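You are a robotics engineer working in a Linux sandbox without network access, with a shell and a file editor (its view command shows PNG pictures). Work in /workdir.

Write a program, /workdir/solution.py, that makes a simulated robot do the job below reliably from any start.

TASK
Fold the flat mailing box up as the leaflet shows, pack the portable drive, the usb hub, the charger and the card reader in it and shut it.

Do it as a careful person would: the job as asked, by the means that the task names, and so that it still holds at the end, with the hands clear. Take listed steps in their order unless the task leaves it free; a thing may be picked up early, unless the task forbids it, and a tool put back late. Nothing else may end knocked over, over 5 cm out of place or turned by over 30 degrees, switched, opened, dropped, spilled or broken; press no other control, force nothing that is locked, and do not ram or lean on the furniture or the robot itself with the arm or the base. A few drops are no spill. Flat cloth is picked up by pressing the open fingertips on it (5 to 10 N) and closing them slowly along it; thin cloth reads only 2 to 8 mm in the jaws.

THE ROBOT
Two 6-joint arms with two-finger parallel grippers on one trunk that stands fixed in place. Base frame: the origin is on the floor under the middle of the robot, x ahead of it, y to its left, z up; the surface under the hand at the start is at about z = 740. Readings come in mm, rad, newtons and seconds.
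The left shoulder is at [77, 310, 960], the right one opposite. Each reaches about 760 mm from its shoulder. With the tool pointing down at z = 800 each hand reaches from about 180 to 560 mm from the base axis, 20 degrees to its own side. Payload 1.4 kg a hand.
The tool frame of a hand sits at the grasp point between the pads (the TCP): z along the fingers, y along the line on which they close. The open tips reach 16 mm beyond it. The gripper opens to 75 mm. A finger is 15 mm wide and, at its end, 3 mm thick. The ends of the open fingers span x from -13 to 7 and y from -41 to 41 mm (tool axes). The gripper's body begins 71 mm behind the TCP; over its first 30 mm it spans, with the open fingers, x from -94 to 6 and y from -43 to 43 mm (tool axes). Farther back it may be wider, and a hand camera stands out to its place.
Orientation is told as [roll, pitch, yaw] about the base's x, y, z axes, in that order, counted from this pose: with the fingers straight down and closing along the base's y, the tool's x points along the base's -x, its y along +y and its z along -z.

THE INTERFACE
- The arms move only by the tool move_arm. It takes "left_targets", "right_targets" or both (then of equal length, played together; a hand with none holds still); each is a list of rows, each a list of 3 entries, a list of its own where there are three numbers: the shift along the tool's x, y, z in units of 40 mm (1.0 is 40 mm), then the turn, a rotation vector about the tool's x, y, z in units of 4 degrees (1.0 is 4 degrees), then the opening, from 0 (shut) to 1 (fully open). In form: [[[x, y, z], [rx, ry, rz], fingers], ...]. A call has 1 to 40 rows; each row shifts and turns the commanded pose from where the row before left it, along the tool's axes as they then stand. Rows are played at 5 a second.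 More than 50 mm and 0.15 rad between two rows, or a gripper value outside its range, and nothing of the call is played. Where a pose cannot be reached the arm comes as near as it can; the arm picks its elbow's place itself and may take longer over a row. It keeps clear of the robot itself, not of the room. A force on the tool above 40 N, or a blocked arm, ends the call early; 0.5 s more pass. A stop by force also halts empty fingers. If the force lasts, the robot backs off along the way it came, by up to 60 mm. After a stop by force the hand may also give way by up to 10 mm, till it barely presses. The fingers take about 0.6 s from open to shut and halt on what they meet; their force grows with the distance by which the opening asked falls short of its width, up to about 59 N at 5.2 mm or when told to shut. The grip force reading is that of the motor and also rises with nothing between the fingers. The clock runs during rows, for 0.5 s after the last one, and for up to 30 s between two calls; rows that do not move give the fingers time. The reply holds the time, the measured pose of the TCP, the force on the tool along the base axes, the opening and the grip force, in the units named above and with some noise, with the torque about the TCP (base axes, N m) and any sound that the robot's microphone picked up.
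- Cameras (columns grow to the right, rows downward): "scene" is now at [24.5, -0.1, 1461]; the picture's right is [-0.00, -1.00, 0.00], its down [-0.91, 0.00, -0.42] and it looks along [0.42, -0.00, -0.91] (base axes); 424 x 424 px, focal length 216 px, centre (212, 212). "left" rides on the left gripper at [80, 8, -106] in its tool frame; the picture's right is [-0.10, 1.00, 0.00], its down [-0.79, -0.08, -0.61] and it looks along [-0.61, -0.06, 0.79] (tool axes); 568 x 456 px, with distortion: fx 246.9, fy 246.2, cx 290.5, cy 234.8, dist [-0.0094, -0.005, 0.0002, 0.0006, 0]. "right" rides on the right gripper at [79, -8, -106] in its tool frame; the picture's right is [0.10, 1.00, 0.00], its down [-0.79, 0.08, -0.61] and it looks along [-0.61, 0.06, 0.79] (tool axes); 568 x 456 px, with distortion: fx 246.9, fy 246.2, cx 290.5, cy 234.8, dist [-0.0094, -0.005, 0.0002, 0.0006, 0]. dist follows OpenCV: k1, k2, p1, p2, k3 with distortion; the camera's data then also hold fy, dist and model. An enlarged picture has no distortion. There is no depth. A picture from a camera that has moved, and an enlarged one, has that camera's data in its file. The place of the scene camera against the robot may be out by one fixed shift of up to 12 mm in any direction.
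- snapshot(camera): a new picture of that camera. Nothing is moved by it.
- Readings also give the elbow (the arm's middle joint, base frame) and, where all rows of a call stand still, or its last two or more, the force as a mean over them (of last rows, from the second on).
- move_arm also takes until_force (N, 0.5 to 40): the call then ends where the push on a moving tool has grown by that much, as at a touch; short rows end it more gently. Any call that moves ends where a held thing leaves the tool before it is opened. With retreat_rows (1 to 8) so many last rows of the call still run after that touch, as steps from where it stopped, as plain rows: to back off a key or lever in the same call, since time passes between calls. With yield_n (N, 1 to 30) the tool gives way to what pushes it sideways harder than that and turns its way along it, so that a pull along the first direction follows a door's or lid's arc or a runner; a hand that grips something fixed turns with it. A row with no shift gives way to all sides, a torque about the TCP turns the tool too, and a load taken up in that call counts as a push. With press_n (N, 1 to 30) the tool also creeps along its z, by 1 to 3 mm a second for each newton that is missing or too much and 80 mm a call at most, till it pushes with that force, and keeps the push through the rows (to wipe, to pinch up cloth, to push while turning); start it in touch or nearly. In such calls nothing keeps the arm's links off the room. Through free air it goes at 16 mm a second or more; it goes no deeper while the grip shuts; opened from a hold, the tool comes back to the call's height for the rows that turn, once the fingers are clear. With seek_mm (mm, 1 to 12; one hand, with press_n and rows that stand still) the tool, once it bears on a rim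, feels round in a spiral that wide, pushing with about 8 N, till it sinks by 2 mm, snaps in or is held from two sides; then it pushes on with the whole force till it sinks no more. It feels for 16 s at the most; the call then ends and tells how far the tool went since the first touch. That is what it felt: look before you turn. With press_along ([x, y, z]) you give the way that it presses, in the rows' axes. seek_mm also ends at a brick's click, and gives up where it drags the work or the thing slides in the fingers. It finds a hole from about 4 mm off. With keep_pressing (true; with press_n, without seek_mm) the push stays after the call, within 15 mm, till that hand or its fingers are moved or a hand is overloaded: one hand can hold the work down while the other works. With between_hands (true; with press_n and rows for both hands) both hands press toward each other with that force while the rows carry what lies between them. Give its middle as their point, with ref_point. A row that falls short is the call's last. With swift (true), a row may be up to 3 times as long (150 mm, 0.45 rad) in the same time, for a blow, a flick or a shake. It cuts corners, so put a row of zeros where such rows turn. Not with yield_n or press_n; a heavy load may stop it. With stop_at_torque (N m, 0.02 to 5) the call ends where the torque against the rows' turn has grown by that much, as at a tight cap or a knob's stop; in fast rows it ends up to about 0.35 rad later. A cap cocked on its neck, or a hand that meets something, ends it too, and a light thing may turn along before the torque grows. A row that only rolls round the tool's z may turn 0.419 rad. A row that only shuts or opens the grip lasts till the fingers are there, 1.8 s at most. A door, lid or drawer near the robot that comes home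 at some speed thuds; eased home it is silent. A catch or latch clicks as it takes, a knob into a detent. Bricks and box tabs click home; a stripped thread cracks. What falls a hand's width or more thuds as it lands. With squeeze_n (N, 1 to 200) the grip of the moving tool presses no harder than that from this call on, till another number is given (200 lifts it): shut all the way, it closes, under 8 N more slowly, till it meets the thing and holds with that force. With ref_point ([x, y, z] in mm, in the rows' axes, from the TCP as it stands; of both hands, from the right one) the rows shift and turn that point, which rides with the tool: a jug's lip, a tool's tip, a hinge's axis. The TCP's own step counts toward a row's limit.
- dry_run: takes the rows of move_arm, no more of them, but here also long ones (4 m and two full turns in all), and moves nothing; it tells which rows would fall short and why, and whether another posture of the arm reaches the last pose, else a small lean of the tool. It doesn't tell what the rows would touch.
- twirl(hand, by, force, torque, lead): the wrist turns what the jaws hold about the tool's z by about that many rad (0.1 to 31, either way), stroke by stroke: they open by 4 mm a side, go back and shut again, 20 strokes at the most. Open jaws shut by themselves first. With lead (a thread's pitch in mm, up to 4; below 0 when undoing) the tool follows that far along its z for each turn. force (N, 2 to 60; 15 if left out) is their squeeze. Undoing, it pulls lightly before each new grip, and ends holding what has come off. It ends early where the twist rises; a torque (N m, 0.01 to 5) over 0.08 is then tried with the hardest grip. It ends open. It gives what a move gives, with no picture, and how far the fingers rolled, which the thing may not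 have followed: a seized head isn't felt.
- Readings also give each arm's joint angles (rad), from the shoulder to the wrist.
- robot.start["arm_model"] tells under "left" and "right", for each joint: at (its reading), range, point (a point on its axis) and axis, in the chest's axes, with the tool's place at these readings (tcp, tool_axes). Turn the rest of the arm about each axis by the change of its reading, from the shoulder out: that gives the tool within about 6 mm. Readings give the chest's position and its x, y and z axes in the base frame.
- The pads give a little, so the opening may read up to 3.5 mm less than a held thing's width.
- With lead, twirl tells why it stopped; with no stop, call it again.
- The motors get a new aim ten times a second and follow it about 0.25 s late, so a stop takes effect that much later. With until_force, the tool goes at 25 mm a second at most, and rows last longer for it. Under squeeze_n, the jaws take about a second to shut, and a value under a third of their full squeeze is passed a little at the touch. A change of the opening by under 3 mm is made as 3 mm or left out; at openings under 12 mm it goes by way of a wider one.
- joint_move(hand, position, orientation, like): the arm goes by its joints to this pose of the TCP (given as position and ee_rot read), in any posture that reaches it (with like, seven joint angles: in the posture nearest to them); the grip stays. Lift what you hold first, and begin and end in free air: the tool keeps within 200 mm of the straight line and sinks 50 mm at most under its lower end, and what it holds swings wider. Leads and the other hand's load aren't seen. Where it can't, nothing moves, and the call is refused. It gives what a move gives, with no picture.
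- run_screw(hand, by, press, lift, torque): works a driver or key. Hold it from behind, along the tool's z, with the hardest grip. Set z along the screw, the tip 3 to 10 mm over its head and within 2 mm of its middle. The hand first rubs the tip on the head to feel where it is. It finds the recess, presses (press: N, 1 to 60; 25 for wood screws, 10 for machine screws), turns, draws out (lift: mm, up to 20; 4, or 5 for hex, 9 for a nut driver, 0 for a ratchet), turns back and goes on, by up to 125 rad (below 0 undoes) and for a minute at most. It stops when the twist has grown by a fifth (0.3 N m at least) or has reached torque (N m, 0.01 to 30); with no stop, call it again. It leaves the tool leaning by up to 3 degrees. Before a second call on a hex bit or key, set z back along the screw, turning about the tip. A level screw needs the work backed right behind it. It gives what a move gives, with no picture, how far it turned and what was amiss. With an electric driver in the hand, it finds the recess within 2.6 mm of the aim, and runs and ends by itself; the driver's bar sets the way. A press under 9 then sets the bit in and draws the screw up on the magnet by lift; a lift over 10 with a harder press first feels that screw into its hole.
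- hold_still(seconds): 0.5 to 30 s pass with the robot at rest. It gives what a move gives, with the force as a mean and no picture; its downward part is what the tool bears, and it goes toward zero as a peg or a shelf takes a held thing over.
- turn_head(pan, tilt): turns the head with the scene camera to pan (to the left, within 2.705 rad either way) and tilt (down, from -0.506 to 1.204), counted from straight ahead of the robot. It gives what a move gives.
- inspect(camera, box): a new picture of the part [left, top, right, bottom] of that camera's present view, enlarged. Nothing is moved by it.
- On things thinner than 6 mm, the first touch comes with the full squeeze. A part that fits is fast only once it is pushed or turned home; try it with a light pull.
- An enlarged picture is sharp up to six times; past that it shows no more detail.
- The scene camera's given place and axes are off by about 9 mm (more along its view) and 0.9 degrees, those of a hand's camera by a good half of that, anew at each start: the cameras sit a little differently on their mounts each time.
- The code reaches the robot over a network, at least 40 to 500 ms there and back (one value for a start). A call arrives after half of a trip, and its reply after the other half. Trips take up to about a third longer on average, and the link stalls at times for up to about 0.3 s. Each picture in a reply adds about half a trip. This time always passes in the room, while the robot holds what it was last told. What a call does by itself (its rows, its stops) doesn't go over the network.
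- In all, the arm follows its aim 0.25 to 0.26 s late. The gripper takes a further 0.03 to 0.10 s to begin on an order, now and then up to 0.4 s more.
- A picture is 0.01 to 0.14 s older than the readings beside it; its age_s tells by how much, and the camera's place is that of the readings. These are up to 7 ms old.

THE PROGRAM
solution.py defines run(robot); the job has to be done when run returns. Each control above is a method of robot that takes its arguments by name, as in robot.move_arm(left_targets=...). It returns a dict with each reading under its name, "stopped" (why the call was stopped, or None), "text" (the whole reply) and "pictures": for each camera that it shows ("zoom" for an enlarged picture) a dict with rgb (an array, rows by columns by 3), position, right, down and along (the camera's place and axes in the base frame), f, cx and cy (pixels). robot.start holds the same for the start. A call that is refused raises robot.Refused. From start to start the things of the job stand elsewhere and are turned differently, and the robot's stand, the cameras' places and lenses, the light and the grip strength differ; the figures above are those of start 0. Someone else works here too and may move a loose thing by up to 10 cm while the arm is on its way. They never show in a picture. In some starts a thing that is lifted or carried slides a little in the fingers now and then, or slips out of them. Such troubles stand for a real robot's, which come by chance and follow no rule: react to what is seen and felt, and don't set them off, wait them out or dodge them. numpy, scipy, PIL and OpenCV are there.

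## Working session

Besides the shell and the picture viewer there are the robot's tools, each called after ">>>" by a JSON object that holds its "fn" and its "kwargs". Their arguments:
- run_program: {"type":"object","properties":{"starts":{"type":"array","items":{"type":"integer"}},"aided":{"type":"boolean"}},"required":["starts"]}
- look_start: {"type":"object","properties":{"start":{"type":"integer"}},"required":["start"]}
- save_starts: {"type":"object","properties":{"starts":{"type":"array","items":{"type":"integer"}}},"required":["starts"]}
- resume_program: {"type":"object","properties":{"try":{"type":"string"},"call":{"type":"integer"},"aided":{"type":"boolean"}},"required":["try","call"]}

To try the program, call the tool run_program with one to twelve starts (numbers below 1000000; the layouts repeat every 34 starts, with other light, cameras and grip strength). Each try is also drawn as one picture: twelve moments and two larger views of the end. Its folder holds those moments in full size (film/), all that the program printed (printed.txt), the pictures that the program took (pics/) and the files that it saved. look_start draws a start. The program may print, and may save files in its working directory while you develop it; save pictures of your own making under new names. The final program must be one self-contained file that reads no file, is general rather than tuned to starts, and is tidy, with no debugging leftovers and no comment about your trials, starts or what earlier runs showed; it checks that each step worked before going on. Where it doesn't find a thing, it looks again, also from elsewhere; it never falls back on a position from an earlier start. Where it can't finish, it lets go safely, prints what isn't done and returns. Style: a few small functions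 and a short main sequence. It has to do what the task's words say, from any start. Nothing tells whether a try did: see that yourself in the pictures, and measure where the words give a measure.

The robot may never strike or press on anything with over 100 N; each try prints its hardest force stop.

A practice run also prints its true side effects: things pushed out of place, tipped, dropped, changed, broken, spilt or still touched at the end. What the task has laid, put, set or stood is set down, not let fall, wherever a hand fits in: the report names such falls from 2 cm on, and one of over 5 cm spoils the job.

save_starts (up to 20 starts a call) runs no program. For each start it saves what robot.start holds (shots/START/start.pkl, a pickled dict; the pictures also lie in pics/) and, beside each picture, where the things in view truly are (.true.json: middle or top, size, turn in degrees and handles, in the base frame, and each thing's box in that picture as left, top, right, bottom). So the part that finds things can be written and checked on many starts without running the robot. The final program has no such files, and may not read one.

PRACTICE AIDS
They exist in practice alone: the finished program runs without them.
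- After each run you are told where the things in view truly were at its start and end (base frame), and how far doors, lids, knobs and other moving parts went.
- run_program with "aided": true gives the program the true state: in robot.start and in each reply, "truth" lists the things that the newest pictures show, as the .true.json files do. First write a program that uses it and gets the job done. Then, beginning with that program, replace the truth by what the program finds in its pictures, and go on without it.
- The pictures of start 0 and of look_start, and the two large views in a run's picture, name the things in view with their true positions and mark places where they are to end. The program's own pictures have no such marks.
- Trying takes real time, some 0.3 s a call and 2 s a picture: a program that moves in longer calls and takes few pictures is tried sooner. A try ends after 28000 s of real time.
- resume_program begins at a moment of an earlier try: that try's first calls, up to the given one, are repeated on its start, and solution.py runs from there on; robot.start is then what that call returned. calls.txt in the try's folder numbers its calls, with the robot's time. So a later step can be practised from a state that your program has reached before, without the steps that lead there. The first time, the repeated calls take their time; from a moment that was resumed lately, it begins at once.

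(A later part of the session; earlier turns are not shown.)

```bash
cd /workdir && cat src/f_hold.py src/g_tray.py
```

```text
# ------------------------------------------------------------------------------------ holding the box

SIDE_WALL = 101.6
RIM = 46.3


def leaning(side, lean, pitch, turn=0):
    """Axes of a hand that leans out to its own side, for a box that is turned by -turn."""
    return rot(UP, turn) @ tool(side * lean, pitch)


def reach_over(rig, side, point, force, lean, pitch, turn=0):
    """Bring the shut fingers over a point, tilted otherwise if need be; give the aim that presses on it."""
    tilts = [leaning(side, *tilt, turn) for more in range(0, 21, 2)
             for tilt in ((lean + more, pitch - more), (lean, pitch + more))]
    corners = [TIP + np.clip(-10 * axes[2], -1, 1) * [7, 2.5, 0] for axes in tilts]
    aim = rig.first_reachable(side, [Aim(point, axes, 0, -force * UP, at) for axes, at in zip(tilts, corners)])
    rig.swing({side: aim.but(p=(*aim.p[:2], 64), F=NO_FORCE)})
    return aim


def hold_down(rig, side, *how):
    aim = reach_over(rig, side, *how)
    rig.move(side, aim.but(p=aim.p + 9 * UP, F=NO_FORCE))
    rig.move(side, aim.but(F=NO_FORCE), aim, step=10, force_step=4)


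def lift_off(rig, side):
    rig.move(side, dict(F=NO_FORCE), vec(*rig.aim(side).p[:2], 80), force_step=5)


def raised(rig, side, aim, height):
    """An aim lifted by a height; where the wrist does not bend so far, the fingers tilt away from the robot."""
    above, across = aim.shifted(height * UP), rot(UP, -rig.box.place[2]) @ V
    tilted = (above.but(R=rot(across, -tilt) @ aim.R) for tilt in (0, 4, 8, 12))
    return next((option for option in tilted if rig.can(side, option)), above)


def come_down(rig, side, aim, height=50):
    rig.swing({side: raised(rig, side, aim, height)})
    rig.move(side, aim, slack=10)


def touch_table(rig, side, aim, slide):
    """Set the shut fingers on the table and draw them a little along it; tell the height felt."""
    come_down(rig, side, aim.shifted(10 * UP), 60)
    rig.move(side, aim.p + 6 * UP, aim.p, dict(F=-4 * UP), aim.p + slide, step=2.5, force_step=1.4)
    return rig.tip(side)[2]


def wall_axes(side, angle):
    """The way up a side wall, and the way square to it into the box."""
    c, s = cos_sin(angle)
    return vec(0, side * c, s), vec(0, -side * s, c)


def side_grip(side, u=0, angle=84, height=22, pitch=-8):
    point = vec(u, side * SIDE_WALL, CARD / 2) + height * wall_axes(side, angle)[0]
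    return Aim(point, leaning(side, 90 - angle, pitch), 38)


FRONT_GRIP = Aim((-68, -15, 28), tool(-24, yaw=90), 34)


def grip_wall(rig, side, aim, force=0):
    come_down(rig, side, aim)
    rig.move(side, dict(g=0))
    if not 1 < rig.opening(side) < 12:
        raise Trouble('the fingers missed the wall')
    rig.move(side, dict(F=-force * UP))


def release_wall(rig, side):
    loose = rig.aim(side).but(g=30, F=NO_FORCE)
    rig.move(side, dict(F=NO_FORCE), *[loose] * 3, raised(rig, side, loose, 55))


def way_between(places):
    """Places of the box in small steps."""
    counts = [int(max(norm((b - a)[:2]) / 12, abs(b - a)[2] / 4.5)) + 2 for a, b in zip(places, places[1:])]
    return np.concatenate([np.linspace(a, b, n)[1:] for a, b, n in zip(places, places[1:], counts)])


def slide_box(rig, *goals):
    """Take the box by a wall that stands and slide it over the table."""
    way = way_between([rig.box.place, *map(np.array, goals)])
    grips = [(RIGHT, FRONT_GRIP)] if is_rolled(rig.box) else []
    grips += [(side, side_grip(side, u)) for u in (0, -30, 30) for side in HANDS if side_is_up(rig.box, side)]
    for side, grip in grips:
        if rig.can(side, grip, grip.shifted(50 * UP)) and all(rig.arms[side].can(grip.out_of(x)) for x in way):
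            grip_wall(rig, side, grip)
            rig.play({side: rig.arms[side].commands([grip.but(g=0).out_of(place) for place in way])})
            rig.box.place = way[-1]
            release_wall(rig, side)
            return
    raise Trouble('no hand can slide the box')


# ------------------------------------------------------------------------------------ steps 2 to 6
# Card springs back by about half of what it is folded, so every crease is folded well past its goal.

def side_is_up(box, side):
    return box.folds['side', side] > 68


def pry_side(rig, side, height):
    """Push on a flat side wall's cut edge and lift it by friction, so that a finger fits under it."""
    inward, held = -side * V, rig.aim(-side).F

    def edge(angle, push, lift):
        up, normal = wall_axes(side, angle)
        return dict(p=vec(0, side * SIDE_WALL, height) + 45 * up, F=lift * normal - push * up)

    rig.move_both({side: [edge(0, 13, -3)], -side: [dict(F=held - 6.5 * inward)]}, force_step=2)
    rig.move(side, edge(0, 13, 0), edge(10, 13, 3), *[edge(angle, 13, 5) for angle in (20, 30, 40, 48)],
             step=1.5, force_step=1, slack=99)
    rig.move_both({side: [edge(35, 3, 1), dict(p=(0, side * 155, 20), F=NO_FORCE)], -side: [dict(F=held)]},
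                  step=8, force_step=3)


def fold_side(rig, side):
    """One hand holds the base down; the other gets under the side wall and folds it right over."""
    def under(angle, force, radius=36, inwards=0):
        up, normal = wall_axes(side, angle)
        return dict(p=vec(0, side * (SIDE_WALL + 2 * up[2]), CARD / 2 - 3 * normal[2]) + radius * up,
                    F=force * normal - inwards * up)

    hold_down(rig, -side, (0, -side * 58, CARD), 22, 15, -10)
    finger = Aim((0, side * 155, 0), leaning(side, -2, 0), at=(0, -2 * side, 16))
    height = touch_table(rig, side, finger, -side * 8 * V)
    if rig.box.folds['side', side] > 20:
        rig.move(side, dict(F=-side * 5 * V - 2 * UP), slack=99)
    if side * rig.tip(side)[1] > 134:
        pry_side(rig, side, height)
    low = rig.first_reachable(side, (finger.but(p=(0, side * 155, height + 2 + pitch / 10), R=leaning(side, 30, pitch))
                                     for pitch in range(0, 26, 5)))
    rig.move(side, low, dict(p=low.p - side * 10 * V, F=-side * 3 * V), step=6)
    rig.move(side, under(20, 4, 41, 4), under(30, 4, 40, 4), under(45, 5, 38, 2), under(60, 5),
             dict(under(70, 4), R=leaning(side, 20, 0)), step=5)
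    rig.move(side, *[under(angle, 4) for angle in range(80, 131, 10)], under(140, 8), under(150, 15),
             under(164, 22), step=8)
    rig.move(side, under(130, 2), under(110, 0), (0, side * 110, 70), step=12, force_step=4)
    lift_off(rig, -side)
    rig.box.folds |= {('side', side): 83, ('front ear', side): -36, ('back ear', side): -36}


def turn_ear(rig, side, end, start, flipped=False):
    """Take an ear between the nearly shut fingers and turn it as far as the wrist goes; tell where it rests."""
    up, inward = wall_axes(side, 82)
    axis, crease = np.cross(end * U, inward), vec(68.2 * end, side * SIDE_WALL, CARD / 2) + 26 * up
    radius, pitch = (35, -18) if flipped else (35, -10) if end > 0 else (47, 0)

    def fork(angle, opening, force=0, ahead=0):
        axes = tool(side * 8, pitch * np.clip((110 - angle) / 70, 0, 1), 180 * flipped)
        return Aim(crease + rot(axis, angle) @ U * end * radius + inward * np.clip(angle / 10 - 10, 0, 5),
                   rot(axis, angle + ahead) @ axes, opening, force * rot(axis, angle) @ inward, (3, 0, 16))

    def loose(angle, opening):
        return rig.first_reachable(side, (fork(angle, opening, 0, ahead) for ahead in range(0, 33, 3)), 45)

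    come_down(rig, side, loose(start, 36 if flipped else 48), 45)
    angles = [angle for angle in np.arange(start + 25, 161, 5) if rig.can(side, fork(angle, 6, 1.5))]
    if not angles:
        raise Trouble('the wrist cannot turn the ear')
    rig.move(side, loose(start + 5, 24), loose(start + 12, 12), loose(start + 20, 6), turn=7)
    rig.move(side, *[fork(angle, 6, 1.5) for angle in angles], turn=7)
    rest = 0.57 * (angles[-1] - 10)
    rig.move(side, *[loose(angle, 6) for angle in np.linspace(angles[-1], rest, 6)], dict(g=30),
             loose(rest, 30).shifted(45 * UP), turn=8)
    return rest


def pinch_back_ear(rig, side):
    """Pinch a back ear flat against its side wall."""
    up, inward = wall_axes(side, 85)

    def jaws(angle, outside, shut=False):
        c, s = cos_sin(angle)
        gap = 34 * s + outside + CARD
        return Aim(vec(68.2 + 34 * c, side * SIDE_WALL, CARD / 2) + 24 * up + inward * (gap / 2 - outside - 1.3),
                   leaning(side, 5, -8), 0 if shut else gap, at=(6.5, 0, 16))

    come_down(rig, side, jaws(55, 12), 40)
    rig.move(side, jaws(70, 10), jaws(90, 8), jaws(110, 5), jaws(130, 2), jaws(145, 0), jaws(160, 0),
             *[jaws(175, 0, True)] * 4, step=8)
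    rig.move(side, jaws(160, 2), jaws(145, 3), *[jaws(angle, 4) for angle in (130, 110, 90, 75)], step=10)
    rig.move(side, rig.aim(side).p + 45 * UP)


def ear_is_in(box, name, side):
    return box.folds[name, side] > 70


def fold_ears(rig, side):
    """One hand holds the box by its wall; the other folds the ears of the opposite wall in."""
    folds = rig.box.folds
    grip_wall(rig, -side, side_grip(-side, 10), 3)
    if not ear_is_in(rig.box, 'back ear', side):
        if folds['back ear', side] < 60:
            turn_ear(rig, side, 1, max(folds['back ear', side] - 5, -22))
        pinch_back_ear(rig, side)
        folds['back ear', side] = 90
    if not ear_is_in(rig.box, 'front ear', side):
        if folds['front ear', side] < 28:
            folds['front ear', side] = turn_ear(rig, side, -1, max(folds['front ear', side] - 5, -22))
        folds['front ear', side] = turn_ear(rig, side, -1, folds['front ear', side], flipped=True)
    release_wall(rig, -side)


def on_flap(end, first, second, radius, v=0, hinge=48):
    """A point of the front (-1) or back (1) panels, bent at the base and at a second crease; the normal there."""
    (c1, s1), (c2, s2), beyond = cos_sin(first), cos_sin(first + second), radius - hinge
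    return vec(end * (71.6 + hinge * c1 + beyond * c2), v, CARD / 2 + hinge * s1 + beyond * s2), vec(-end * s2, 0, c2)


def raise_front(rig):
    """Hold the box by a side wall and stand it up on its front panels, so that the table folds them."""
    grip, crease = side_grip(LEFT, 0, 84, 19, 17), vec(-71.6, 0, CARD / 2)
    to_room = vec(460 - rig.box.place[0], np.clip(-5 - rig.box.place[1], -35, 0), 0)

    def tipped(angle, slope, share, force):
        """The base and the front panels at these angles to the table, a share of the way to where there is room."""
        turned = rot(V, -angle)
        point = crease + share * to_room + 94 * (rot(V, -slope) @ U - U) + turned @ (grip.p - crease)
        return Aim(point + 4 * (force < 0) * UP, turned @ grip.R, 0, -force * UP)

    grip_wall(rig, LEFT, grip)
    rig.move(LEFT, *[tipped(45 * k, 45 * k, k * k, -0.4) for k in np.linspace(0.1, 1, 10)])
    rig.move(LEFT, *[tipped(45 + 43 * k, 45 - 45 * k, 1, min(12 * k, 2 + 3 * k)) for k in np.linspace(0, 1, 12)])
    rig.move(LEFT, tipped(70, 0, 1, 3), tipped(55, 0, 1, 1),
             *[tipped(40 * k, 0, k, -0.4) for k in np.linspace(1, 0, 6)], grip.but(g=0))
    release_wall(rig, LEFT)
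    rig.box.folds['front'] = 42


def is_rolled(box):
    return box.folds['front'] > 72 and box.folds['top'] + box.folds['inner'] > 150


def on_inner_wall(front, bend, opening, force=NO_FORCE):
    point, normal = on_flap(-1, front, bend, 87, -70)
    return Aim(point - 2.8 * normal, tool(yaw=90), opening, force, (0, -opening / 2 - 1.5, 16))


def lead_inner_wall(rig, most):
    """Lead the inner wall round the top of the front wall, unless that takes over so many N."""
    top, force, goal = vec(-69, -70, RIM), 4, None
    for _ in range(20):
        u, _, z = rig.tip(RIGHT) - top
        angle = (np.degrees(np.arctan2(u, z)) + 90) % 360 - 90
        rig.box.folds |= dict(front=52, top=min(angle / 2, 40), inner=max(angle - 85, 0))
        if goal:
            force = np.clip(force + (goal - angle - 3) * 0.2, 4, 12)
        if angle > 142 or (angle < 100 and force > most):
            break
        goal = angle + 12
        c, s = cos_sin(goal)
        c2, s2 = cos_sin(max(angle + 6 + np.interp(angle, [60, 110], [8, 0]), 45))
        radius = np.interp(goal, [90, 130, 175], [37, 36, 34])
        rig.move(RIGHT, dict(p=top + radius * vec(s, 0, c), F=force * vec(c2, 0, -s2)), step=4)
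    return angle > 142


def roll_inner_wall(rig):
    """With open jaws astride the front wall, roll the inner wall into the box.

    Where the ears get pushed in and prop it up, the hand eases off so that they spring back.
    """
    folds = rig.box.folds
    front, bend = min(folds['front'], 62), folds['top'] + folds['inner']
    opening, off = (50, 12 * UP) if bend > 70 else (0, -16 * U)
    come_down(rig, RIGHT, on_inner_wall(front, bend, opening).shifted(off), 40)
    rig.move(RIGHT, on_inner_wall(front + 10, bend, opening, (1, 0, -opening / 25)), step=6)
    for most in (7, 9, 11, 12, 12, 12):
        rig.move(RIGHT, on_inner_wall(76, bend + 5, max(opening, 30), (2, 0, -bend / 30)),
                 on_inner_wall(86, bend + 12, 50, (2.5, 0, -0.5 - min(bend / 16, 4))), step=6)
        if lead_inner_wall(rig, most):
            return
        bend = folds['top'] + folds['inner']
        rig.move(RIGHT, on_inner_wall(84, bend + 15, 50, (1.5, 0, -2)), on_inner_wall(62, bend, 30), step=8)
    raise Trouble('the inner wall does not come down')


def squeeze_double_wall(rig):
    rig.move(RIGHT, dict(p=(-46, -70, 7), F=(-2.5, 0, -5)), dict(p=(-46, -70, 6), F=(-5, 0, 0)), step=3)
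    for opening in (40, 32):
        rig.move(RIGHT, dict(p=(-46, -70, 6), g=opening, at=(0, -opening / 2 - 1.5, 16)), step=3)
    for _ in range(3):
        middle = -73 + min(rig.opening(RIGHT), 24) / 2
        rig.move(RIGHT, dict(p=(middle, -70, 7), g=0, at=TIP, F=NO_FORCE), step=3, squeeze_n=200)
    rig.box.folds |= dict(top=52, inner=62)


def roll_front(rig):
    """One hand rolls the inner wall over and squeezes it upright; the other presses till its tabs click."""
    rig.clicks = 0
    hold_down(rig, LEFT, (42, 12, CARD), 24, 27, 0)
    roll_inner_wall(rig)
    squeeze_double_wall(rig)
    rig.move(LEFT, dict(F=NO_FORCE), (30, 58, 12), (22, 115, 80), force_step=5)
    hold_down(rig, LEFT, (-67, 77, RIM + 4), 28, 28, 5)
    for strokes in range(4):
        if strokes:
            rig.move(RIGHT, dict(F=NO_FORCE), *[dict(g=15)] * 2, (-69, -70, 14), step=4, force_step=5, squeeze_n=200)
            rig.move(RIGHT, dict(g=0))
        for squeeze in (20, 12, 8):
            rig.move(RIGHT, dict(F=-5 * UP), dict(F=-15 * UP), squeeze_n=squeeze)
        if strokes and rig.clicks > 1:
            break
    rig.move_both({RIGHT: [dict(F=NO_FORCE)], LEFT: [dict(F=NO_FORCE), (-67, 90, 90)]}, force_step=5)
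    rig.park(LEFT)
    rig.move(RIGHT, *[dict(g=19)] * 3, squeeze_n=200)
    rig.move(RIGHT, *[dict(g=45 if rig.clicks else 75)] * 3, rig.aim(RIGHT).p + 70 * UP)
    if rig.clicks:
        walls = ['front', 'top', 'inner', *itertools.product(('side', 'front ear'), HANDS)]
        rig.box.folds |= dict.fromkeys(walls, 90)


def raise_back(rig):
    """One hand tips the tray, so that a finger of the other gets under the lid and lifts the back wall."""
    beside = rig.first_reachable(RIGHT, (Aim((176.6, -150, 8), leaning(RIGHT, 45, -pitch))
                                         for pitch in range(5, 30, 4)))

    def under(angle, force, behind):
        point, normal = on_flap(1, angle, min(angle / 3, 6), 105, -110, 45)
        return beside.but(p=point - behind * normal, F=force * normal)

    grip_wall(rig, LEFT, side_grip(LEFT, -30, 90))
    grip = rig.aim(LEFT)
    rig.move(LEFT, dict(p=grip.p + 34 * UP, F=0.6 * UP))
    come_down(rig, RIGHT, beside, 60)
    rig.move(RIGHT, beside.shifted(38 * V), step=10)
    rig.move_both({LEFT: [grip, dict(F=-8 * UP)], RIGHT: [under(8, 1.5, 0)]}, step=6)
    rig.move(RIGHT, *[under(angle, 2.4, np.interp(angle, [0, 45, 90], [18, 16, 8]))
                      for angle in range(17, 99, 9)], step=10)
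    rig.move(RIGHT, under(80, 1.5, 16), under(60, 0.5, 16), under(45, 0, 16), under(32, 0, 16),
             under(32, 0, 16).shifted(-48 * V), step=15)
    release_wall(rig, LEFT)
    rig.box.folds |= dict(back=38, lid=2)
```

View /workdir/runs/103_start11/film.png

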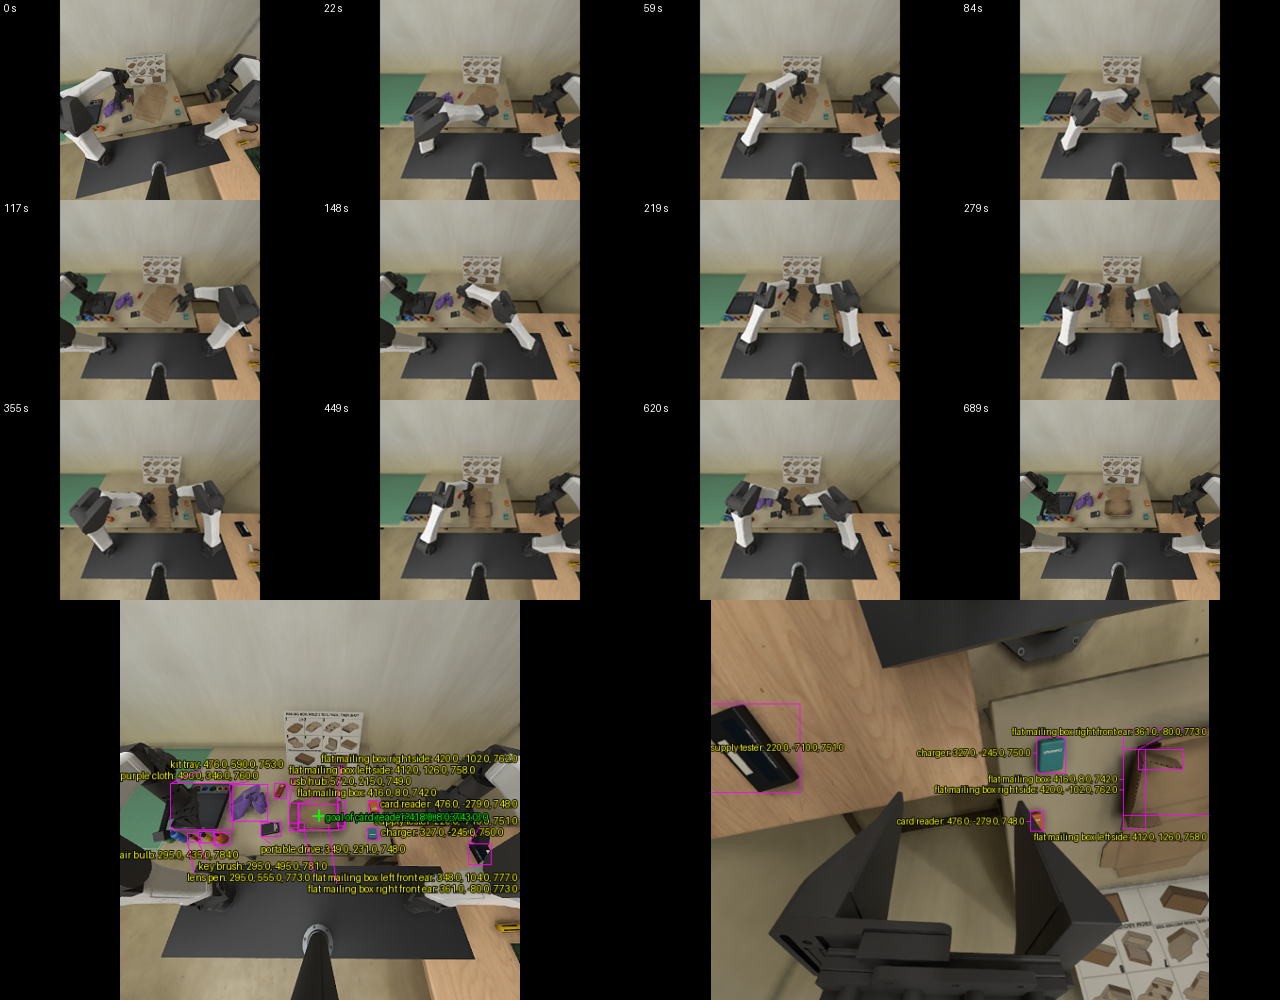

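View /workdir/runs/103_start14/film.png

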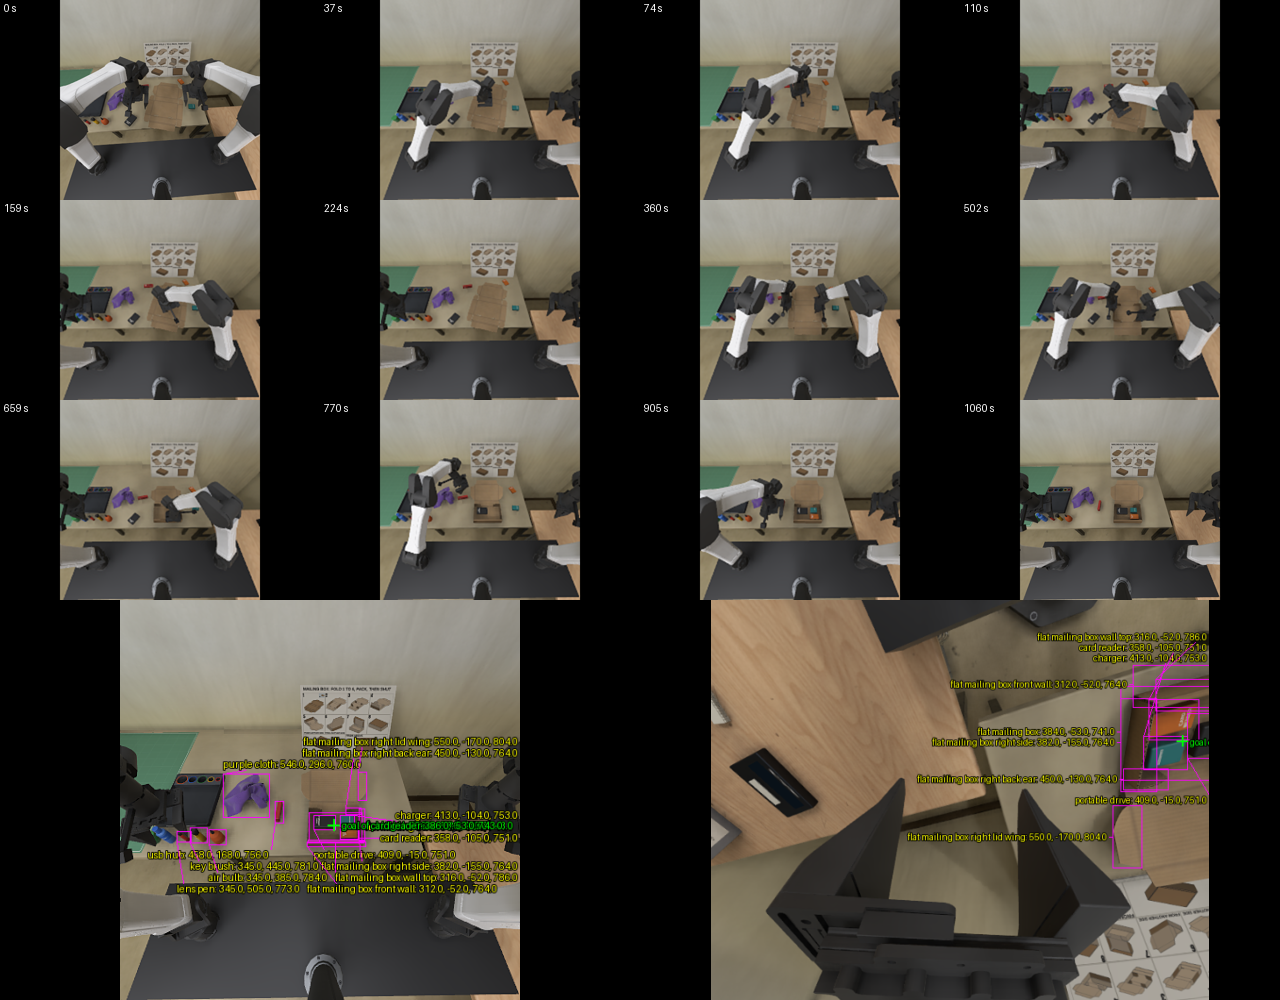

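```bash
cd /workdir && cat src/h_items.py; ls runs/103_start14 runs/103_start14/pics | head -100 | tr '\n' ' '
```

```text
# ------------------------------------------------------------------------------------ packing

HOVER, OVER_DEVICES, OVER_WALL = 90, 27, 53
# How far a device in the box may reach to the front, the back and the sides.
WITHIN_WALLS, CLEAR_OF_FLAPS, WELL_CLEAR = (72, 73, 105), (57, 70, 91), (52, 62, 86)
TRAY = dict.fromkeys(['front', 'top', 'inner', *itertools.product(('side', 'front ear', 'back ear'), HANDS)], 90)


def find_device(rig, device, view):
    """Look for a device in the scene camera's picture, then with each hand's camera."""
    place, score = device.find(view)
    if score > 0.3:
        close = rig.scene_view(placed(place, [(*corner, 0) for corner in rectangle(130, 130)]))
        close.table_colour = view.table_colour
        place, close_score = device.find(close, place)
        score = max(score, close_score)
    for side, x in itertools.product(HANDS, (280, 400)):
        if score < 0.5:
            rig.swing({side: Aim((x, 160 * side, TABLE + 140), tool(), 75).into(rig.box.place)})
            place, score = device.find(rig.hand_view(side))
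            rig.park()
    if score < 0.5:
        raise GiveUp(f'finding the {device.name}')
    return place


def widened(mask, margin):
    return cv2.dilate(np.uint8(mask), np.ones((2 * margin // CELL + 1,) * 2, np.uint8)) > 0


def hand_points(aim):
    balls = hand_balls(aim.g)
    return aim.p + (balls[:, :3] - aim.at) @ aim.R.T, balls[:, 3]


class Table:
    """Where the devices are, where the table is bare, and where other things stand on it."""

    def __init__(self, rig):
        view = rig.scene_view(table_corners())
        self.places = {device: find_device(rig, device, view) for device in DEVICES}
        shown = {device: from_above(view, view.cover([device.solid(place)], view.light.shape), 0, 0)
                 for device, place in self.places.items()}
        self.hidden = {device: widened(mask, 8) for device, mask in shown.items()}
        hue, blue, light = (cv2.blur(from_above(view, view.tones[..., k], 0, 9), (3, 3)) for k in range(3))
        self.bare = (abs(hue) < 0.05) & (abs(blue) < 0.055) & (light > -0.4)
        strange = ((blue > 0.13) | (blue < -0.45) | (hue > 0.4)) & (light < 2)
        self.clutter = np.float32(strange & ~widened(sum(shown.values()), 12))

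    def lies_in(self, device, area):
        return np.any(area & device.mask(self.places[device]))

    def brushes(self, aim):
        """How much of a hand comes down among the other things."""
        points, radii = hand_points(aim)
        depth = np.clip(1 - (points[:, 2] - radii - TABLE) / 92, 0, 1)
        return sample(self.clutter, (points - GRID[0, 0])[:, 1::-1] / CELL, 0) @ depth

    def spots(self, rig, device, area):
        """Handy bare places outside an area where a device has room however it is turned, the nearest first."""
        free = np.uint8((self.bare | self.hidden[device]) & ~widened(area, 4))
        room = CELL * cv2.distanceTransform(free, cv2.DIST_L2, 5) - np.hypot(device.length, device.width) / 2
        front = min(rig.box.place[0] - 100, *(place[0] for place in self.places.values()))
        handy = np.min([np.linalg.norm((GRID - arm.base)[..., :2], axis=-1) for arm in rig.arms.values()], 0) < 470
        points, place = GRID[::3, ::3][((room > 4) & handy & (GRID[..., 0] > front))[::3, ::3]], self.places[device]
        points = sorted(points, key=lambda point: norm((point - place)[:2]))
        return [vec(x, y, place[2] + turn) for x, y, _ in points[:150:3] for turn in (0, -40, 40, -80, 80)]


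def is_inside(box, device, place, room=WITHIN_WALLS):
    u, v, _ = seen_from(box.place, device.solid(place)).T
    return np.all(vec(-min(u), max(u), max(abs(v))) < room)


def slots(box, device, place):
    """Places across the box for a device that now lies at a place, its own slot first."""
    turn = (box.place[2] - place[2]) % 180 - 90
    shifts = sorted(itertools.product(range(-24, 25, 4), repeat=2), key=norm)
    goals = [vec(*placed(box.place, (*np.add(device.slot, shift), 0))[:2], place[2] + option)
             for shift in shifts for option in (turn, turn - np.copysign(180, turn))]
    return [goal for goal in goals if is_inside(box, device, goal, WELL_CLEAR)]


def carry_legs(box, device, start, goal):
    """Legs of (x, y, yaw, height) for a device: low all the way, but for where it crosses the box's wall."""
    stops = [(*start, 0), (*start, OVER_DEVICES), (*goal, OVER_DEVICES), (*goal, 0)]
    if is_inside(box, device, start):
        stops = np.add(stops, (0, 0, 0, CARD))
    elif is_inside(box, device, goal):
        gate = (*placed(box.place, np.copysign(170, seen_from(box.place, start)[1]) * V)[:2], goal[2])
        stops[2:] = (*gate, OVER_DEVICES), (*gate, OVER_WALL), (*goal, OVER_WALL), (*goal, CARD)
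    stops = np.array(stops)
    counts = [int(max(norm((b - a)[:2]) / 22, abs(b - a)[2] / 5.9, abs(b - a)[3] / 12)) + 2
              for a, b in zip(stops, stops[1:])]
    return [np.linspace(a, b, count) for a, b, count in zip(stops, stops[1:], counts)]


def holding(grip, place, height=0):
    return grip.shifted(height * UP).out_of(place)


class Move:
    """Plans and makes one move of a device, with the hand and the device clear of the box and the others."""

    def __init__(self, rig, table, device, tries=0, box=None):
        self.rig, self.table, self.device, self.tries, self.box = rig, table, device, tries, box or rig.box
        self.start, walls = table.places[device], self.box.points()
        self.in_box = is_inside(self.box, device, self.start)
        others = [other.points(place) for other, place in table.places.items() if other != device]
        self.obstacles = cKDTree(np.concatenate([walls[walls[:, 2] > TABLE + 6], *others]))

    def hand_fits(self, side, aim):
        points, radii = hand_points(aim)
        return (self.rig.arms[side].can(aim, 0.08) and min(points[:, 2] - radii) > TABLE
                and min(self.obstacles.query(points)[0] - radii) > 0)

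    def can_come_down(self, side, grip, place):
        return all(self.hand_fits(side, holding(grip, place, height)) for height in (0, 30, 60, HOVER))

    def clears_body(self, side, first, *aims):
        """Whether a hand keeps off the robot's body as it comes down to the first aim and goes on to the others."""
        return self.rig.clears_body(side, [first.but(g=75).shifted(HOVER * UP), first.shifted(45 * UP), first, *aims])

    def device_fits(self, stop):
        return self.obstacles.query(self.device.points(stop) + stop[3] * UP)[0].min() > 4.5

    def grips(self):
        """Hands and aims in the device's frame for taking it, the most upright and the least hemmed in first."""
        def cost(side, grip):
            return (np.arccos(-grip.R[2, 2]) * 6 + abs(grip.p[0]) / 6 + self.table.brushes(grip.out_of(self.start))
                    + norm((self.start - self.rig.arms[side].base)[:2]) / 50)

        opening = min(self.device.width + (12 if self.in_box else 22), 75)
        options = [(side, Aim((along, 0, 4 + abs(pitch) / 8), tool(0, pitch, turn), opening, at=(-3, 0, 16)))
                   for side in HANDS for turn in (0, 180) for pitch in range(-30, 31, 10) for along in (0, -12, 12)]
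        options = sorted((option for option in options if self.can_come_down(*option, self.start)),
                         key=lambda option: cost(*option))
        return [(side, grip) for side, grip in options[:14] if self.clears_body(side, holding(grip, self.start))]

    def plan(self, goals):
        """A hand, a grip and the first of the goals that the device can be carried to, or None."""
        grips = self.grips()
        for goal in goals if grips else ():
            legs = carry_legs(self.box, self.device, self.start, goal)
            stops = np.concatenate(legs[1:])[::-1]
            turns = [leg[k] for leg in legs for k in (0, len(leg) // 2)] + [stops[0], (*goal, HOVER)]
            for side, grip in grips if all(map(self.device_fits, stops[:-2])) else ():
                held = grip.but(g=self.device.width + 5)
                if (self.table.brushes(holding(held, goal)) < 1 and self.hand_fits(side, holding(held, goal, HOVER))
                        and all(self.hand_fits(side, holding(held, stop, stop[3])) for stop in stops)
                        and self.clears_body(side, *[holding(held, stop, stop[3]) for stop in turns])):
                    return side, grip, goal
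        return None

    def hover(self, side, grip):
        self.rig.park(-side)
        self.rig.swing({side: holding(grip.but(g=75), self.start, HOVER).into(self.box.place)})

    def look_closely(self, side, grip):
        """Check with the hand's camera that the device is still at its place, and tell that place more exactly.

        After two tries the scene camera's word is taken for it.
        """
        self.hover(side, grip)
        seen, score = self.device.find(self.rig.hand_view(side), self.start)
        if score > 0.4 and norm((seen - self.start)[:2]) < 15 and abs(seen[2] - self.start[2]) < 25:
            return seen
        if self.tries < 2:
            raise Trouble('it is not where it was')
        return self.start

    def carry(self, side, grip, goal):
        """Take the device to a goal and set it down; if something is in the way, it goes back to where it lay."""
        def aims(stops, opening=0):
            return [holding(grip.but(g=opening), stop, stop[3]).into(self.box.place) for stop in stops]

        rig, legs, way_back = self.rig, carry_legs(self.box, self.device, self.start, goal), []
        self.hover(side, grip)
        rig.move(side, *aims([(*self.start, 60), (*self.start, 30)], grip.g))
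        rig.move(side, *aims(legs[0][:1], grip.g), step=10, slack=8)
        rig.move(side, dict(g=0))
        if abs(rig.opening(side) - self.device.width) > 6:
            raise Trouble('the fingers missed it')
        for leg in legs:
            rig.move(side, *aims(leg[1:]), slack=99)
            way_back = [*leg[::-1], *way_back]
            if norm(rig.aim(side).p - rig.tip(side)) > 9:
                rig.move(side, *aims(way_back))
                break
        rig.move(side, dict(F=-2 * UP))
        rig.move(side, *[dict(g=rig.opening(side) + 7)] * 3, dict(F=NO_FORCE))
        rig.move(side, rig.aim(side).p + HOVER * UP, step=18)

    def handier_place(self, side, area):
        """A place that the device can be slid to over bare table, out of an area and easier to take it from."""
        device, start = self.device, self.start
        free, handy = self.table.bare | self.table.hidden[device], vec(380, 240 * side, start[2])
        shifts = [rot(UP, angle) @ U * length for angle in range(0, 360, 15) for length in (30, 60, 90, 120)]
        goals = [start + shift for shift in shifts if np.sum(device.mask(start, start + shift) & ~free) < 8]
        crowded = 3 * area + widened(self.table.clutter, 28)
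        return min(goals, key=lambda place: norm(place - handy) + np.sum(device.mask(place) * crowded), default=start)

    def ways_to_draw(self, goal, sides):
        """Yield hands, with their aims in the device's frame for touching it and for pulling it to a goal."""
        start, pitches = self.start, (0, -15, 15, -30, 30, -40, -46)
        way = seen_from(start, frame(goal)[0])
        for side, pitch, turn in itertools.product(sides, pitches, (0, 45, -45, 90, -90)):
            x, y, _ = start - self.rig.arms[side].base
            axes = tool(0, pitch, np.degrees(np.arctan2(y, x)) - start[2] + turn)
            touch = Aim((0, 0, self.device.height), axes, at=(np.clip(-pitch, -7, 7), 0, 16))
            pull = touch.but(F=np.interp(np.hypot(x, y), [560, 640], [8, 6.3]) * (0.54 * way / max(norm(way), 1) - UP))
            aims = [holding(aim, place) for aim, place in ((touch, start), (pull, start), (pull, goal), (touch, goal))]
            if (self.can_come_down(side, touch, start) and self.can_come_down(side, touch, goal)
                    and self.rig.arms[side].can(aims[1], 0.03) and self.clears_body(side, *aims)):
                yield side, touch, pull

    def draw(self, area):
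        """Press on the device and slide it: in the box to its slot, else to a handier place."""
        rig, device, start = self.rig, self.device, self.start
        side = LEFT if start[1] > self.box.place[1] else RIGHT
        goal = vec(*slots(self.box, device, start)[0][:2], start[2]) if self.in_box else self.handier_place(side, area)
        ways = list(itertools.islice(self.ways_to_draw(goal, (side, -side)), self.tries // 2 + 1))
        if not ways:
            raise Trouble('no hand reaches it')
        side, touch, pull = ways[-1]
        self.look_closely(side, touch)
        first, last = holding(touch, start).into(self.box.place), holding(pull, goal).into(self.box.place)
        rig.move(side, *[first.shifted(height * UP) for height in (60, 40, 20, 10)])
        rig.move(side, first, dict(F=last.F * UP), step=5)
        rig.move(side, dict(F=last.F), last, step=10, slack=50)
        rig.move(side, dict(F=-3 * UP), dict(F=NO_FORCE), last.p + HOVER * UP)

    def make(self, goals, area=False):
        """Carry the device to one of the goals; where that cannot be done, or keeps failing, draw it nearer."""
        def act():
            plan = self.tries % 4 < 3 and self.plan(goals)
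            if plan:
                self.start = self.look_closely(*plan[:2])
                plan = self.plan(goals)
            return self.carry(*plan) if plan else self.draw(area)

        attempt(self.rig, f'moving the {self.device.name}', act)


def work_area(rig, first, work):
    """Mask of the table that the box and the fingers need, from where the box is now to its work place."""
    box = rig.box
    parts = [(place, mirrored(BLANK)) for place in (box.place, *way_between([box.place, work]))]
    parts += [(work, rectangle(50, 70) + middle) for middle in ((183, -135), (-135, -125), (10, -147 * first))]
    if not side_is_up(box, first):
        parts += [(box.place, rectangle(50, 70) + (10, 147 * first))]
    return widened(sum(grid_mask(placed(place, [(u, v, 0) for u, v in outline])) for place, outline in parts), 4)


def choose_work(rig):
    """The side wall to begin with, and a work place in good reach that has few devices in its way."""
    table = Table(rig)
    first = min(HANDS, key=lambda side: norm(placed(rig.box.place, 147 * side * V) - rig.arms[side].base))

    def cost(work):
        area = work_area(rig, first, work)
        blocked = sum(table.lies_in(device, area) for device in DEVICES)
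        cluttered = np.sum(table.clutter * area * (GRID[..., 0] > 230)) / 50
        return blocked + cluttered + norm((work - rig.box.place)[:2]) / 200

    in_reach = [vec(x, y, 0) for x in (351, 371, 391) for y in range(-100, 26, 25) if x - y <= 451]
    return first, min(in_reach, key=cost)


def clear_way(rig, first, work):
    """Move aside the devices that lie in the way, and fetch those that could not be packed from where they lie."""
    tray, tries = Box(work, TRAY | dict(back=38)), dict.fromkeys(DEVICES, 0)

    def is_amiss(device):
        goals = slots(tray, device, table.places[device])[:2]
        return table.lies_in(device, area) or not Move(rig, table, device, box=tray).plan(goals)

    while True:
        table, area = Table(rig), work_area(rig, first, work)
        amiss = [device for device in DEVICES if tries[device] < 4 and is_amiss(device)]
        if not amiss:
            return
        device = min(amiss, key=tries.get)
        Move(rig, table, device, tries[device]).make(table.spots(rig, device, area), widened(area, 8))
        tries[device] += 1


def pack(rig):
    """Put the devices in the box, till a picture shows them all inside and out of the flaps' way."""
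    tries = dict.fromkeys(DEVICES, 0)
    while True:
        table = Table(rig)
        left = [device for device, place in table.places.items()
                if not is_inside(rig.box, device, place, CLEAR_OF_FLAPS if tries[device] < 5 else WITHIN_WALLS)]
        if not left:
            return
        device = min(left, key=lambda device: tries[device] // 3)
        if tries[device] == 9:
            raise GiveUp('packing the ' + ' and the '.join(device.name for device in left))
        Move(rig, table, device, tries[device]).make(slots(rig.box, device, table.places[device]))
        tries[device] += 1


runs/103_start14: calls.txt film film.png pics printed.txt solution.py  runs/103_start14/pics: 000_left.json 000_left.png 000_right.json 000_right.png 000_scene.json 000_scene.png 003_scene.json 003_scene.png 004_zoom.json 004_zoom.png 005_zoom.json 005_zoom.png 009_left.json 009_left.png 013_left.json 013_left.png 016_left.json 016_left.png 020_left.json 020_left.png 024_left.json 024_left.png 027_left.json 027_left.png 031_left.json 031_left.png 034_left.json 034_left.png 038_left.json 038_left.png 042_left.json 042_left.png 045_left.json 045_left.png 049_left.json 049_left.png 052_left.json 052_left.png 056_left.json 056_left.png 060_left.json 060_left.png 063_left.json 063_left.png 067_left.json 067_left.png 071_left.json 071_left.png 074_left.json 074_left.png 078_left.json 078_left.png 082_left.json 082_left.png 086_left.json 086_left.png 089_zoom.json 089_zoom.png 093_right.json 093_right.png 096_right.json 096_right.png 100_right.json 100_right.png 103_right.json 103_right.png 107_right.json 107_right.png 110_right.json 110_right.png 114_right.json 114_right.png 117_right.json 117_right.png 121_right.json 121_right.png 124_right.json 124_right.png 128_right.json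 128_right.png 131_right.json 131_right.png 135_right.json 135_right.png 138_right.json 138_right.png 141_right.json 141_right.png 145_right.json 145_right.png 148_right.json 
```

```bash
cd /workdir && cat harness.py; cat runs/103_start11/printed.txt; sed -n 330,448p runs/103_start11/calls.txt | cut -c1-200
```

```text
"""development only: wraps sol.py with printing and saved states"""
import sys,pickle,copy,time,glob,traceback,inspect
sys.path.insert(0,'/workdir')
import numpy as np, sol, coll
from sol import *
np.set_printoptions(precision=1,suppress=True,linewidth=200)
N={'front wall':'front','wall top':'top','inner wall':'inner','back wall':'back','lid':'lid','lid flap':'tuck'}
for s,n in HANDS.items(): N.update({f'{n} side':('side',s),f'{n} front ear':('front ear',s),f'{n} back ear':('back ear',s),f'{n} lid wing':('wing',s)})
SHORT={v:''.join(w[0] for w in k.split()).upper() for k,v in N.items()}
FROM=['']; DRY=[]; STATES={}; LOOKS=[]; VERBOSE=[1]; OUT=[]; LAST={}
def truth_of(r):
    T={t['name'].replace('flat mailing box ',''):t for t in r.get('truth',[])}
    folds={N[n]:t['now'] for n,t in T.items() if n in N and 'now' in t}; t=T.get('flat mailing box')
    return folds,(None if t is None else vec(t['centre'][0],t['centre'][1],(t['yaw']+270)%360-180)),T
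def changes(r):
    folds,place,T=truth_of(r); out=[f'{SHORT[k]}={v:.0f}' for k,v in folds.items() if abs(LAST.get(k,0)-v)>1.5]
    LAST.update({k:v for k,v in folds.items() if abs(LAST.get(k,0)-v)>1.5})
    if place is not None and (norm(place-LAST.get('place',0))>1.5 or T['flat mailing box']['tilt']):
        LAST['place']=place; out.append(f"@{place[0]:.0f},{place[1]:.0f},{place[2]:.0f}"+(f" tilt{T['flat mailing box']['tilt']}" if T['flat mailing box']['tilt'] else ''))
    for n in ('portable drive','usb hub','charger','card reader'):
        if n in T:
            p=vec(*T[n]['centre'],T[n]['yaw'])
            if norm(p-LAST.get(n,0))>2.5: LAST[n]=p; out.append(f"{n.split()[-1][:3]}:{p[0]:.0f},{p[1]:.0f},{p[2]-740:.0f},y{p[3]:.0f}"+(f",t{T[n]['tilt']}" if T[n]['tilt'] else ''))
    return ' '.join(out)
def caller():
    fr=[f for f in inspect.stack(0) if f.filename.endswith(('sol.py','solution.py')) and f.function not in('play','move','move_both','swing','swing_joints','<lambda>','<dictcomp>','<listcomp>','commands')]
    return f'{fr[0].function}:{fr[0].lineno}' if fr else '?'
class Spy:
    def __init__(s,robot): s.robot=robot; s.n=0; s.last=robot.start; s.Refused=robot.Refused; s.start=robot.start
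    def __getattr__(s,name):
        def call(**k):
            r=getattr(s.robot,name)(**k); s.n+=1; s.last=s.last|r; return r
        return call
_play=Rig.play
def way_gap(rig,poses):
    P={h:[e for _,e in rig.arms[h].rows(poses[h])] if h in poses else [rig.arms[h].told] for h in HANDS}
    if min(norm(a[0]-b[0]) for a in P[LEFT] for b in P[RIGHT])>330: return 99
    return min(coll.gap(*[rig.arms[h].joints(*P[h][min(i,len(P[h])-1)][:2]) for h in HANDS]) for i in range(max(map(len,P.values()))))
def play(rig,poses,**k):
    wg=way_gap(rig,poses) if DRY else 99
    try: _play(rig,poses,**k)
    except Trouble as e: print('   TROUBLE in play:',e); raise
    finally:
        r=rig.reply; who=caller(); gap=min(wg,coll.gap(rig.joints(LEFT),rig.joints(RIGHT)))
        extra=[l for l in r['text'].split('\n') if not l.startswith(('left_','right_','t:','chest','head','stops so far')) and 'joints allow' not in l]
        free=who.startswith(('park','calibrate')) or inspect.stack(0)[1].function=='swing_joints'
        ch=changes(r)
        if VERBOSE[0] and not free or extra or gap<30 or ch and VERBOSE[0]:
            s=f'{rig.robot.n} {who}'
            for h in ([] if free else poses):
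                F=frame(rig.box.place)[1].T@r[HANDS[h]+'_wrist_force']
                s+=f" {HANDS[h][0]}{np.round(rig.tip(h)).astype(int)} lag{np.round(rig.aim(h).p-rig.tip(h)).astype(int)} F{np.round(F).astype(int)}"+(f' o{rig.opening(h):.1f}' if rig.opening(h)>0.5 else '')
            print(' '.join(s.split()).replace('[ ','['),ch,f'GAP{gap:.0f}' if gap<35 else '',*extra)
Rig.play=play
_commands=Arm.commands
def commands(arm,way):
    if DRY:
        bad=[a for a in way if not arm.can(a,0.0)]
        if bad: print('PLATE',caller(),arm.name,len(bad),bad[0].p)
    return _commands(arm,way)
Arm.commands=commands
def keep(rig):
    STATES[round(rig.robot.last['t'],1)]=copy.deepcopy({k:v for k,v in rig.__dict__.items() if k not in('robot','reply','scene')}|{'cam':rig.scene.camera,'pic':{k:v for k,v in rig.scene.picture.items()}})
_fit=Box.fit
def fit(box,view,unknown=(),moved=False):
    prior=copy.deepcopy(box); t=time.time(); q=_fit(box,view,unknown,moved); r=RIG[0].robot.last
    folds,place,T=truth_of(r); LOOKS.append(dict(pic=view.picture,camera=view.camera,prior=prior,unknown=unknown,moved=moved,folds=folds,place=place,T=T))
    print(f"{RIG[0].robot.n} t{r['t']:.0f} LOOK q{q:.2f} {box.place} true-{'' if place is None else place-box.place}",' '.join(f"{SHORT[k]}={box.folds[k]:.0f}({folds.get(k,np.nan):.0f})" for k in unknown),f'{time.time()-t:.1f}s')
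    return q
Box.fit=fit
_look=Rig.look
def look(rig,*a,**k):
    v=_look(rig,*a,**k); keep(rig); return v
Rig.look=look
RIG=[None]
def begin(robot):
    rig=RIG[0]=Rig.__new__(Rig); spy=Spy(robot); t=round(robot.start['t'],1)
    if t<1: rig.__init__(spy); return rig
    for f in sorted(glob.glob(f'/workdir/runs/{FROM[0]}*/rigs.pkl'))[::-1]:
        S=pickle.load(open(f,'rb'))
        for k,st in sorted(S.items(),key=lambda x:abs(x[0]-t)):
            if abs(k-t)<2.5 and all(norm(st['arms'][h].told[0]-vec(*robot.start[HANDS[h]+'_position']))<25 for h in HANDS):
                print('state from',f,k); rig.__dict__.update(st); rig.robot=spy; rig.reply=robot.start; rig.scene=View(st['pic']); rig.scene.camera=st['cam']; return rig
    raise RuntimeError('no state')
def drive(robot,plan):
    import io,contextlib
    buf=io.StringIO()
    with contextlib.redirect_stdout(buf): drive_(robot,plan)
    open('trace.txt','w').write(buf.getvalue())
    print('\n'.join(l[:200] for l in buf.getvalue().split('\n') if l and (not l[0].isdigit() or 'heard' in l or 'leant' in l)))
def drive_(robot,plan):
    rig=begin(robot); t0=time.time()
    try: plan(rig)
    except Exception as e: print('ENDED',repr(e),[(f.name,f.lineno) for f in traceback.extract_tb(e.__traceback__)][1:])
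    finally:
        print(f"end t={rig.robot.last['t']:.0f} calls={rig.robot.n} real={time.time()-t0:.0f} cpu={time.process_time():.0f}")
        pickle.dump(STATES,open('rigs.pkl','wb')); pickle.dump(LOOKS,open('looks.pkl','wb')); pickle.dump(FINDS,open('finds.pkl','wb'))
_find=Device.find; FINDS=[]
def find(d,view,near=None):
    p,q=_find(d,view,near); rig=RIG[0]; folds,place,T=truth_of(rig.robot.last); e=''
    if place is not None: LAST['off']=place-rig.box.place
    if d.name in T and 'off' in LAST:
        t=T[d.name]; e=p+LAST['off']-vec(*t['centre'][:2],t['yaw']+90); e[2]=(e[2]+90)%180-90; e=np.round(e).astype(int)
    if near is not None: FINDS.append((d.name,view.picture,view.camera,near,p,q))
    if near is not None or q<0.62: print(f"{rig.robot.n} {'HOVER' if near is not None else 'WEAK'} {d.name} q{q:.2f} {p} d{'' if near is None else p-near} err{e}")
    return p,q
Device.find=find
folding the back wall up: the fingers missed the wall
folding the back wall up: the fingers missed the wall
folding the back wall up: the fingers missed the wall
folding the back wall up: the fingers missed the wall
Gave up at: folding the back wall up. Not done: folding the tray, packing the devices, shutting the box.
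330 492.7 s move_arm
331 493.7 s move_arm
332 494.8 s move_arm
333 495.6 s move_arm
334 496.6 s move_arm
335 498.6 s move_arm
336 499.5 s move_arm
337 501.1 s move_arm
338 502.1 s move_arm
339 503.1 s move_arm
340 503.8 s move_arm
341 506.4 s move_arm
342 506.5 s dry_run
343 508.1 s move_arm
344 508.8 s move_arm
345 511.0 s move_arm
346 512.8 s move_arm
347 514.9 s move_arm
348 517.1 s move_arm
349 519.6 s move_arm
350 525.2 s move_arm
351 527.0 s move_arm
352 529.1 s move_arm
353 531.3 s move_arm
354 533.3 s move_arm
355 538.9 s move_arm
356 540.6 s move_arm
357 542.8 s move_arm
358 545.0 s move_arm
359 547.0 s move_arm
360 552.5 s move_arm
361 554.4 s move_arm
362 556.6 s move_arm
363 558.8 s move_arm
364 561.0 s move_arm
365 563.8 s move_arm
366 565.1 s move_arm
367 567.3 s move_arm
368 571.1 s move_arm
369 571.1 s inspect
370 574.7 s move_arm
371 575.6 s move_arm
372 577.6 s move_arm
373 581.4 s move_arm
374 582.4 s move_arm
375 583.6 s move_arm
376 584.9 s move_arm
377 586.1 s move_arm
378 588.3 s move_arm
379 589.3 s move_arm
380 590.2 s move_arm
381 591.2 s move_arm
382 592.4 s move_arm
383 593.2 s move_arm
384 595.7 s move_arm
385 597.3 s move_arm
386 598.1 s move_arm
387 600.3 s move_arm
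388 602.0 s move_arm
389 604.4 s move_arm
390 606.6 s move_arm
391 608.8 s move_arm
392 614.4 s move_arm
393 616.1 s move_arm
394 618.3 s move_arm
395 620.5 s move_arm
396 622.7 s move_arm
397 625.5 s move_arm
398 626.9 s move_arm
399 628.8 s move_arm
400 632.4 s move_arm
401 632.5 s inspect
402 632.9 s inspect
403 633.2 s inspect
404 633.6 s inspect
405 633.9 s inspect
406 634.3 s inspect
407 635.3 s dry_run
408 635.3 s dry_run
409 635.4 s dry_run
410 635.5 s dry_run
411 635.6 s dry_run
412 635.6 s dry_run
413 635.7 s dry_run
414 639.4 s move_arm
415 640.4 s move_arm
416 641.5 s move_arm
417 643.7 s move_arm
418 644.5 s joint_move
419 645.3 s joint_move
420 648.5 s move_arm
421 648.5 s inspect
422 652.5 s move_arm
423 653.5 s move_arm
424 654.5 s move_arm
425 656.6 s move_arm
426 657.4 s joint_move
427 658.2 s joint_move
428 661.4 s move_arm
429 661.4 s inspect
430 665.1 s move_arm
431 666.1 s move_arm
432 667.1 s move_arm
433 669.2 s move_arm
434 670.0 s joint_move
435 670.8 s joint_move
436 674.1 s move_arm
437 674.1 s inspect
438 677.8 s move_arm
439 678.8 s move_arm
440 679.7 s move_arm
441 681.9 s move_arm
442 682.7 s joint_move
443 683.5 s joint_move
444 686.4 s move_arm
445 686.5 s inspect
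446 687.7 s joint_move
447 688.5 s joint_move
448 689.2 s move_arm
```

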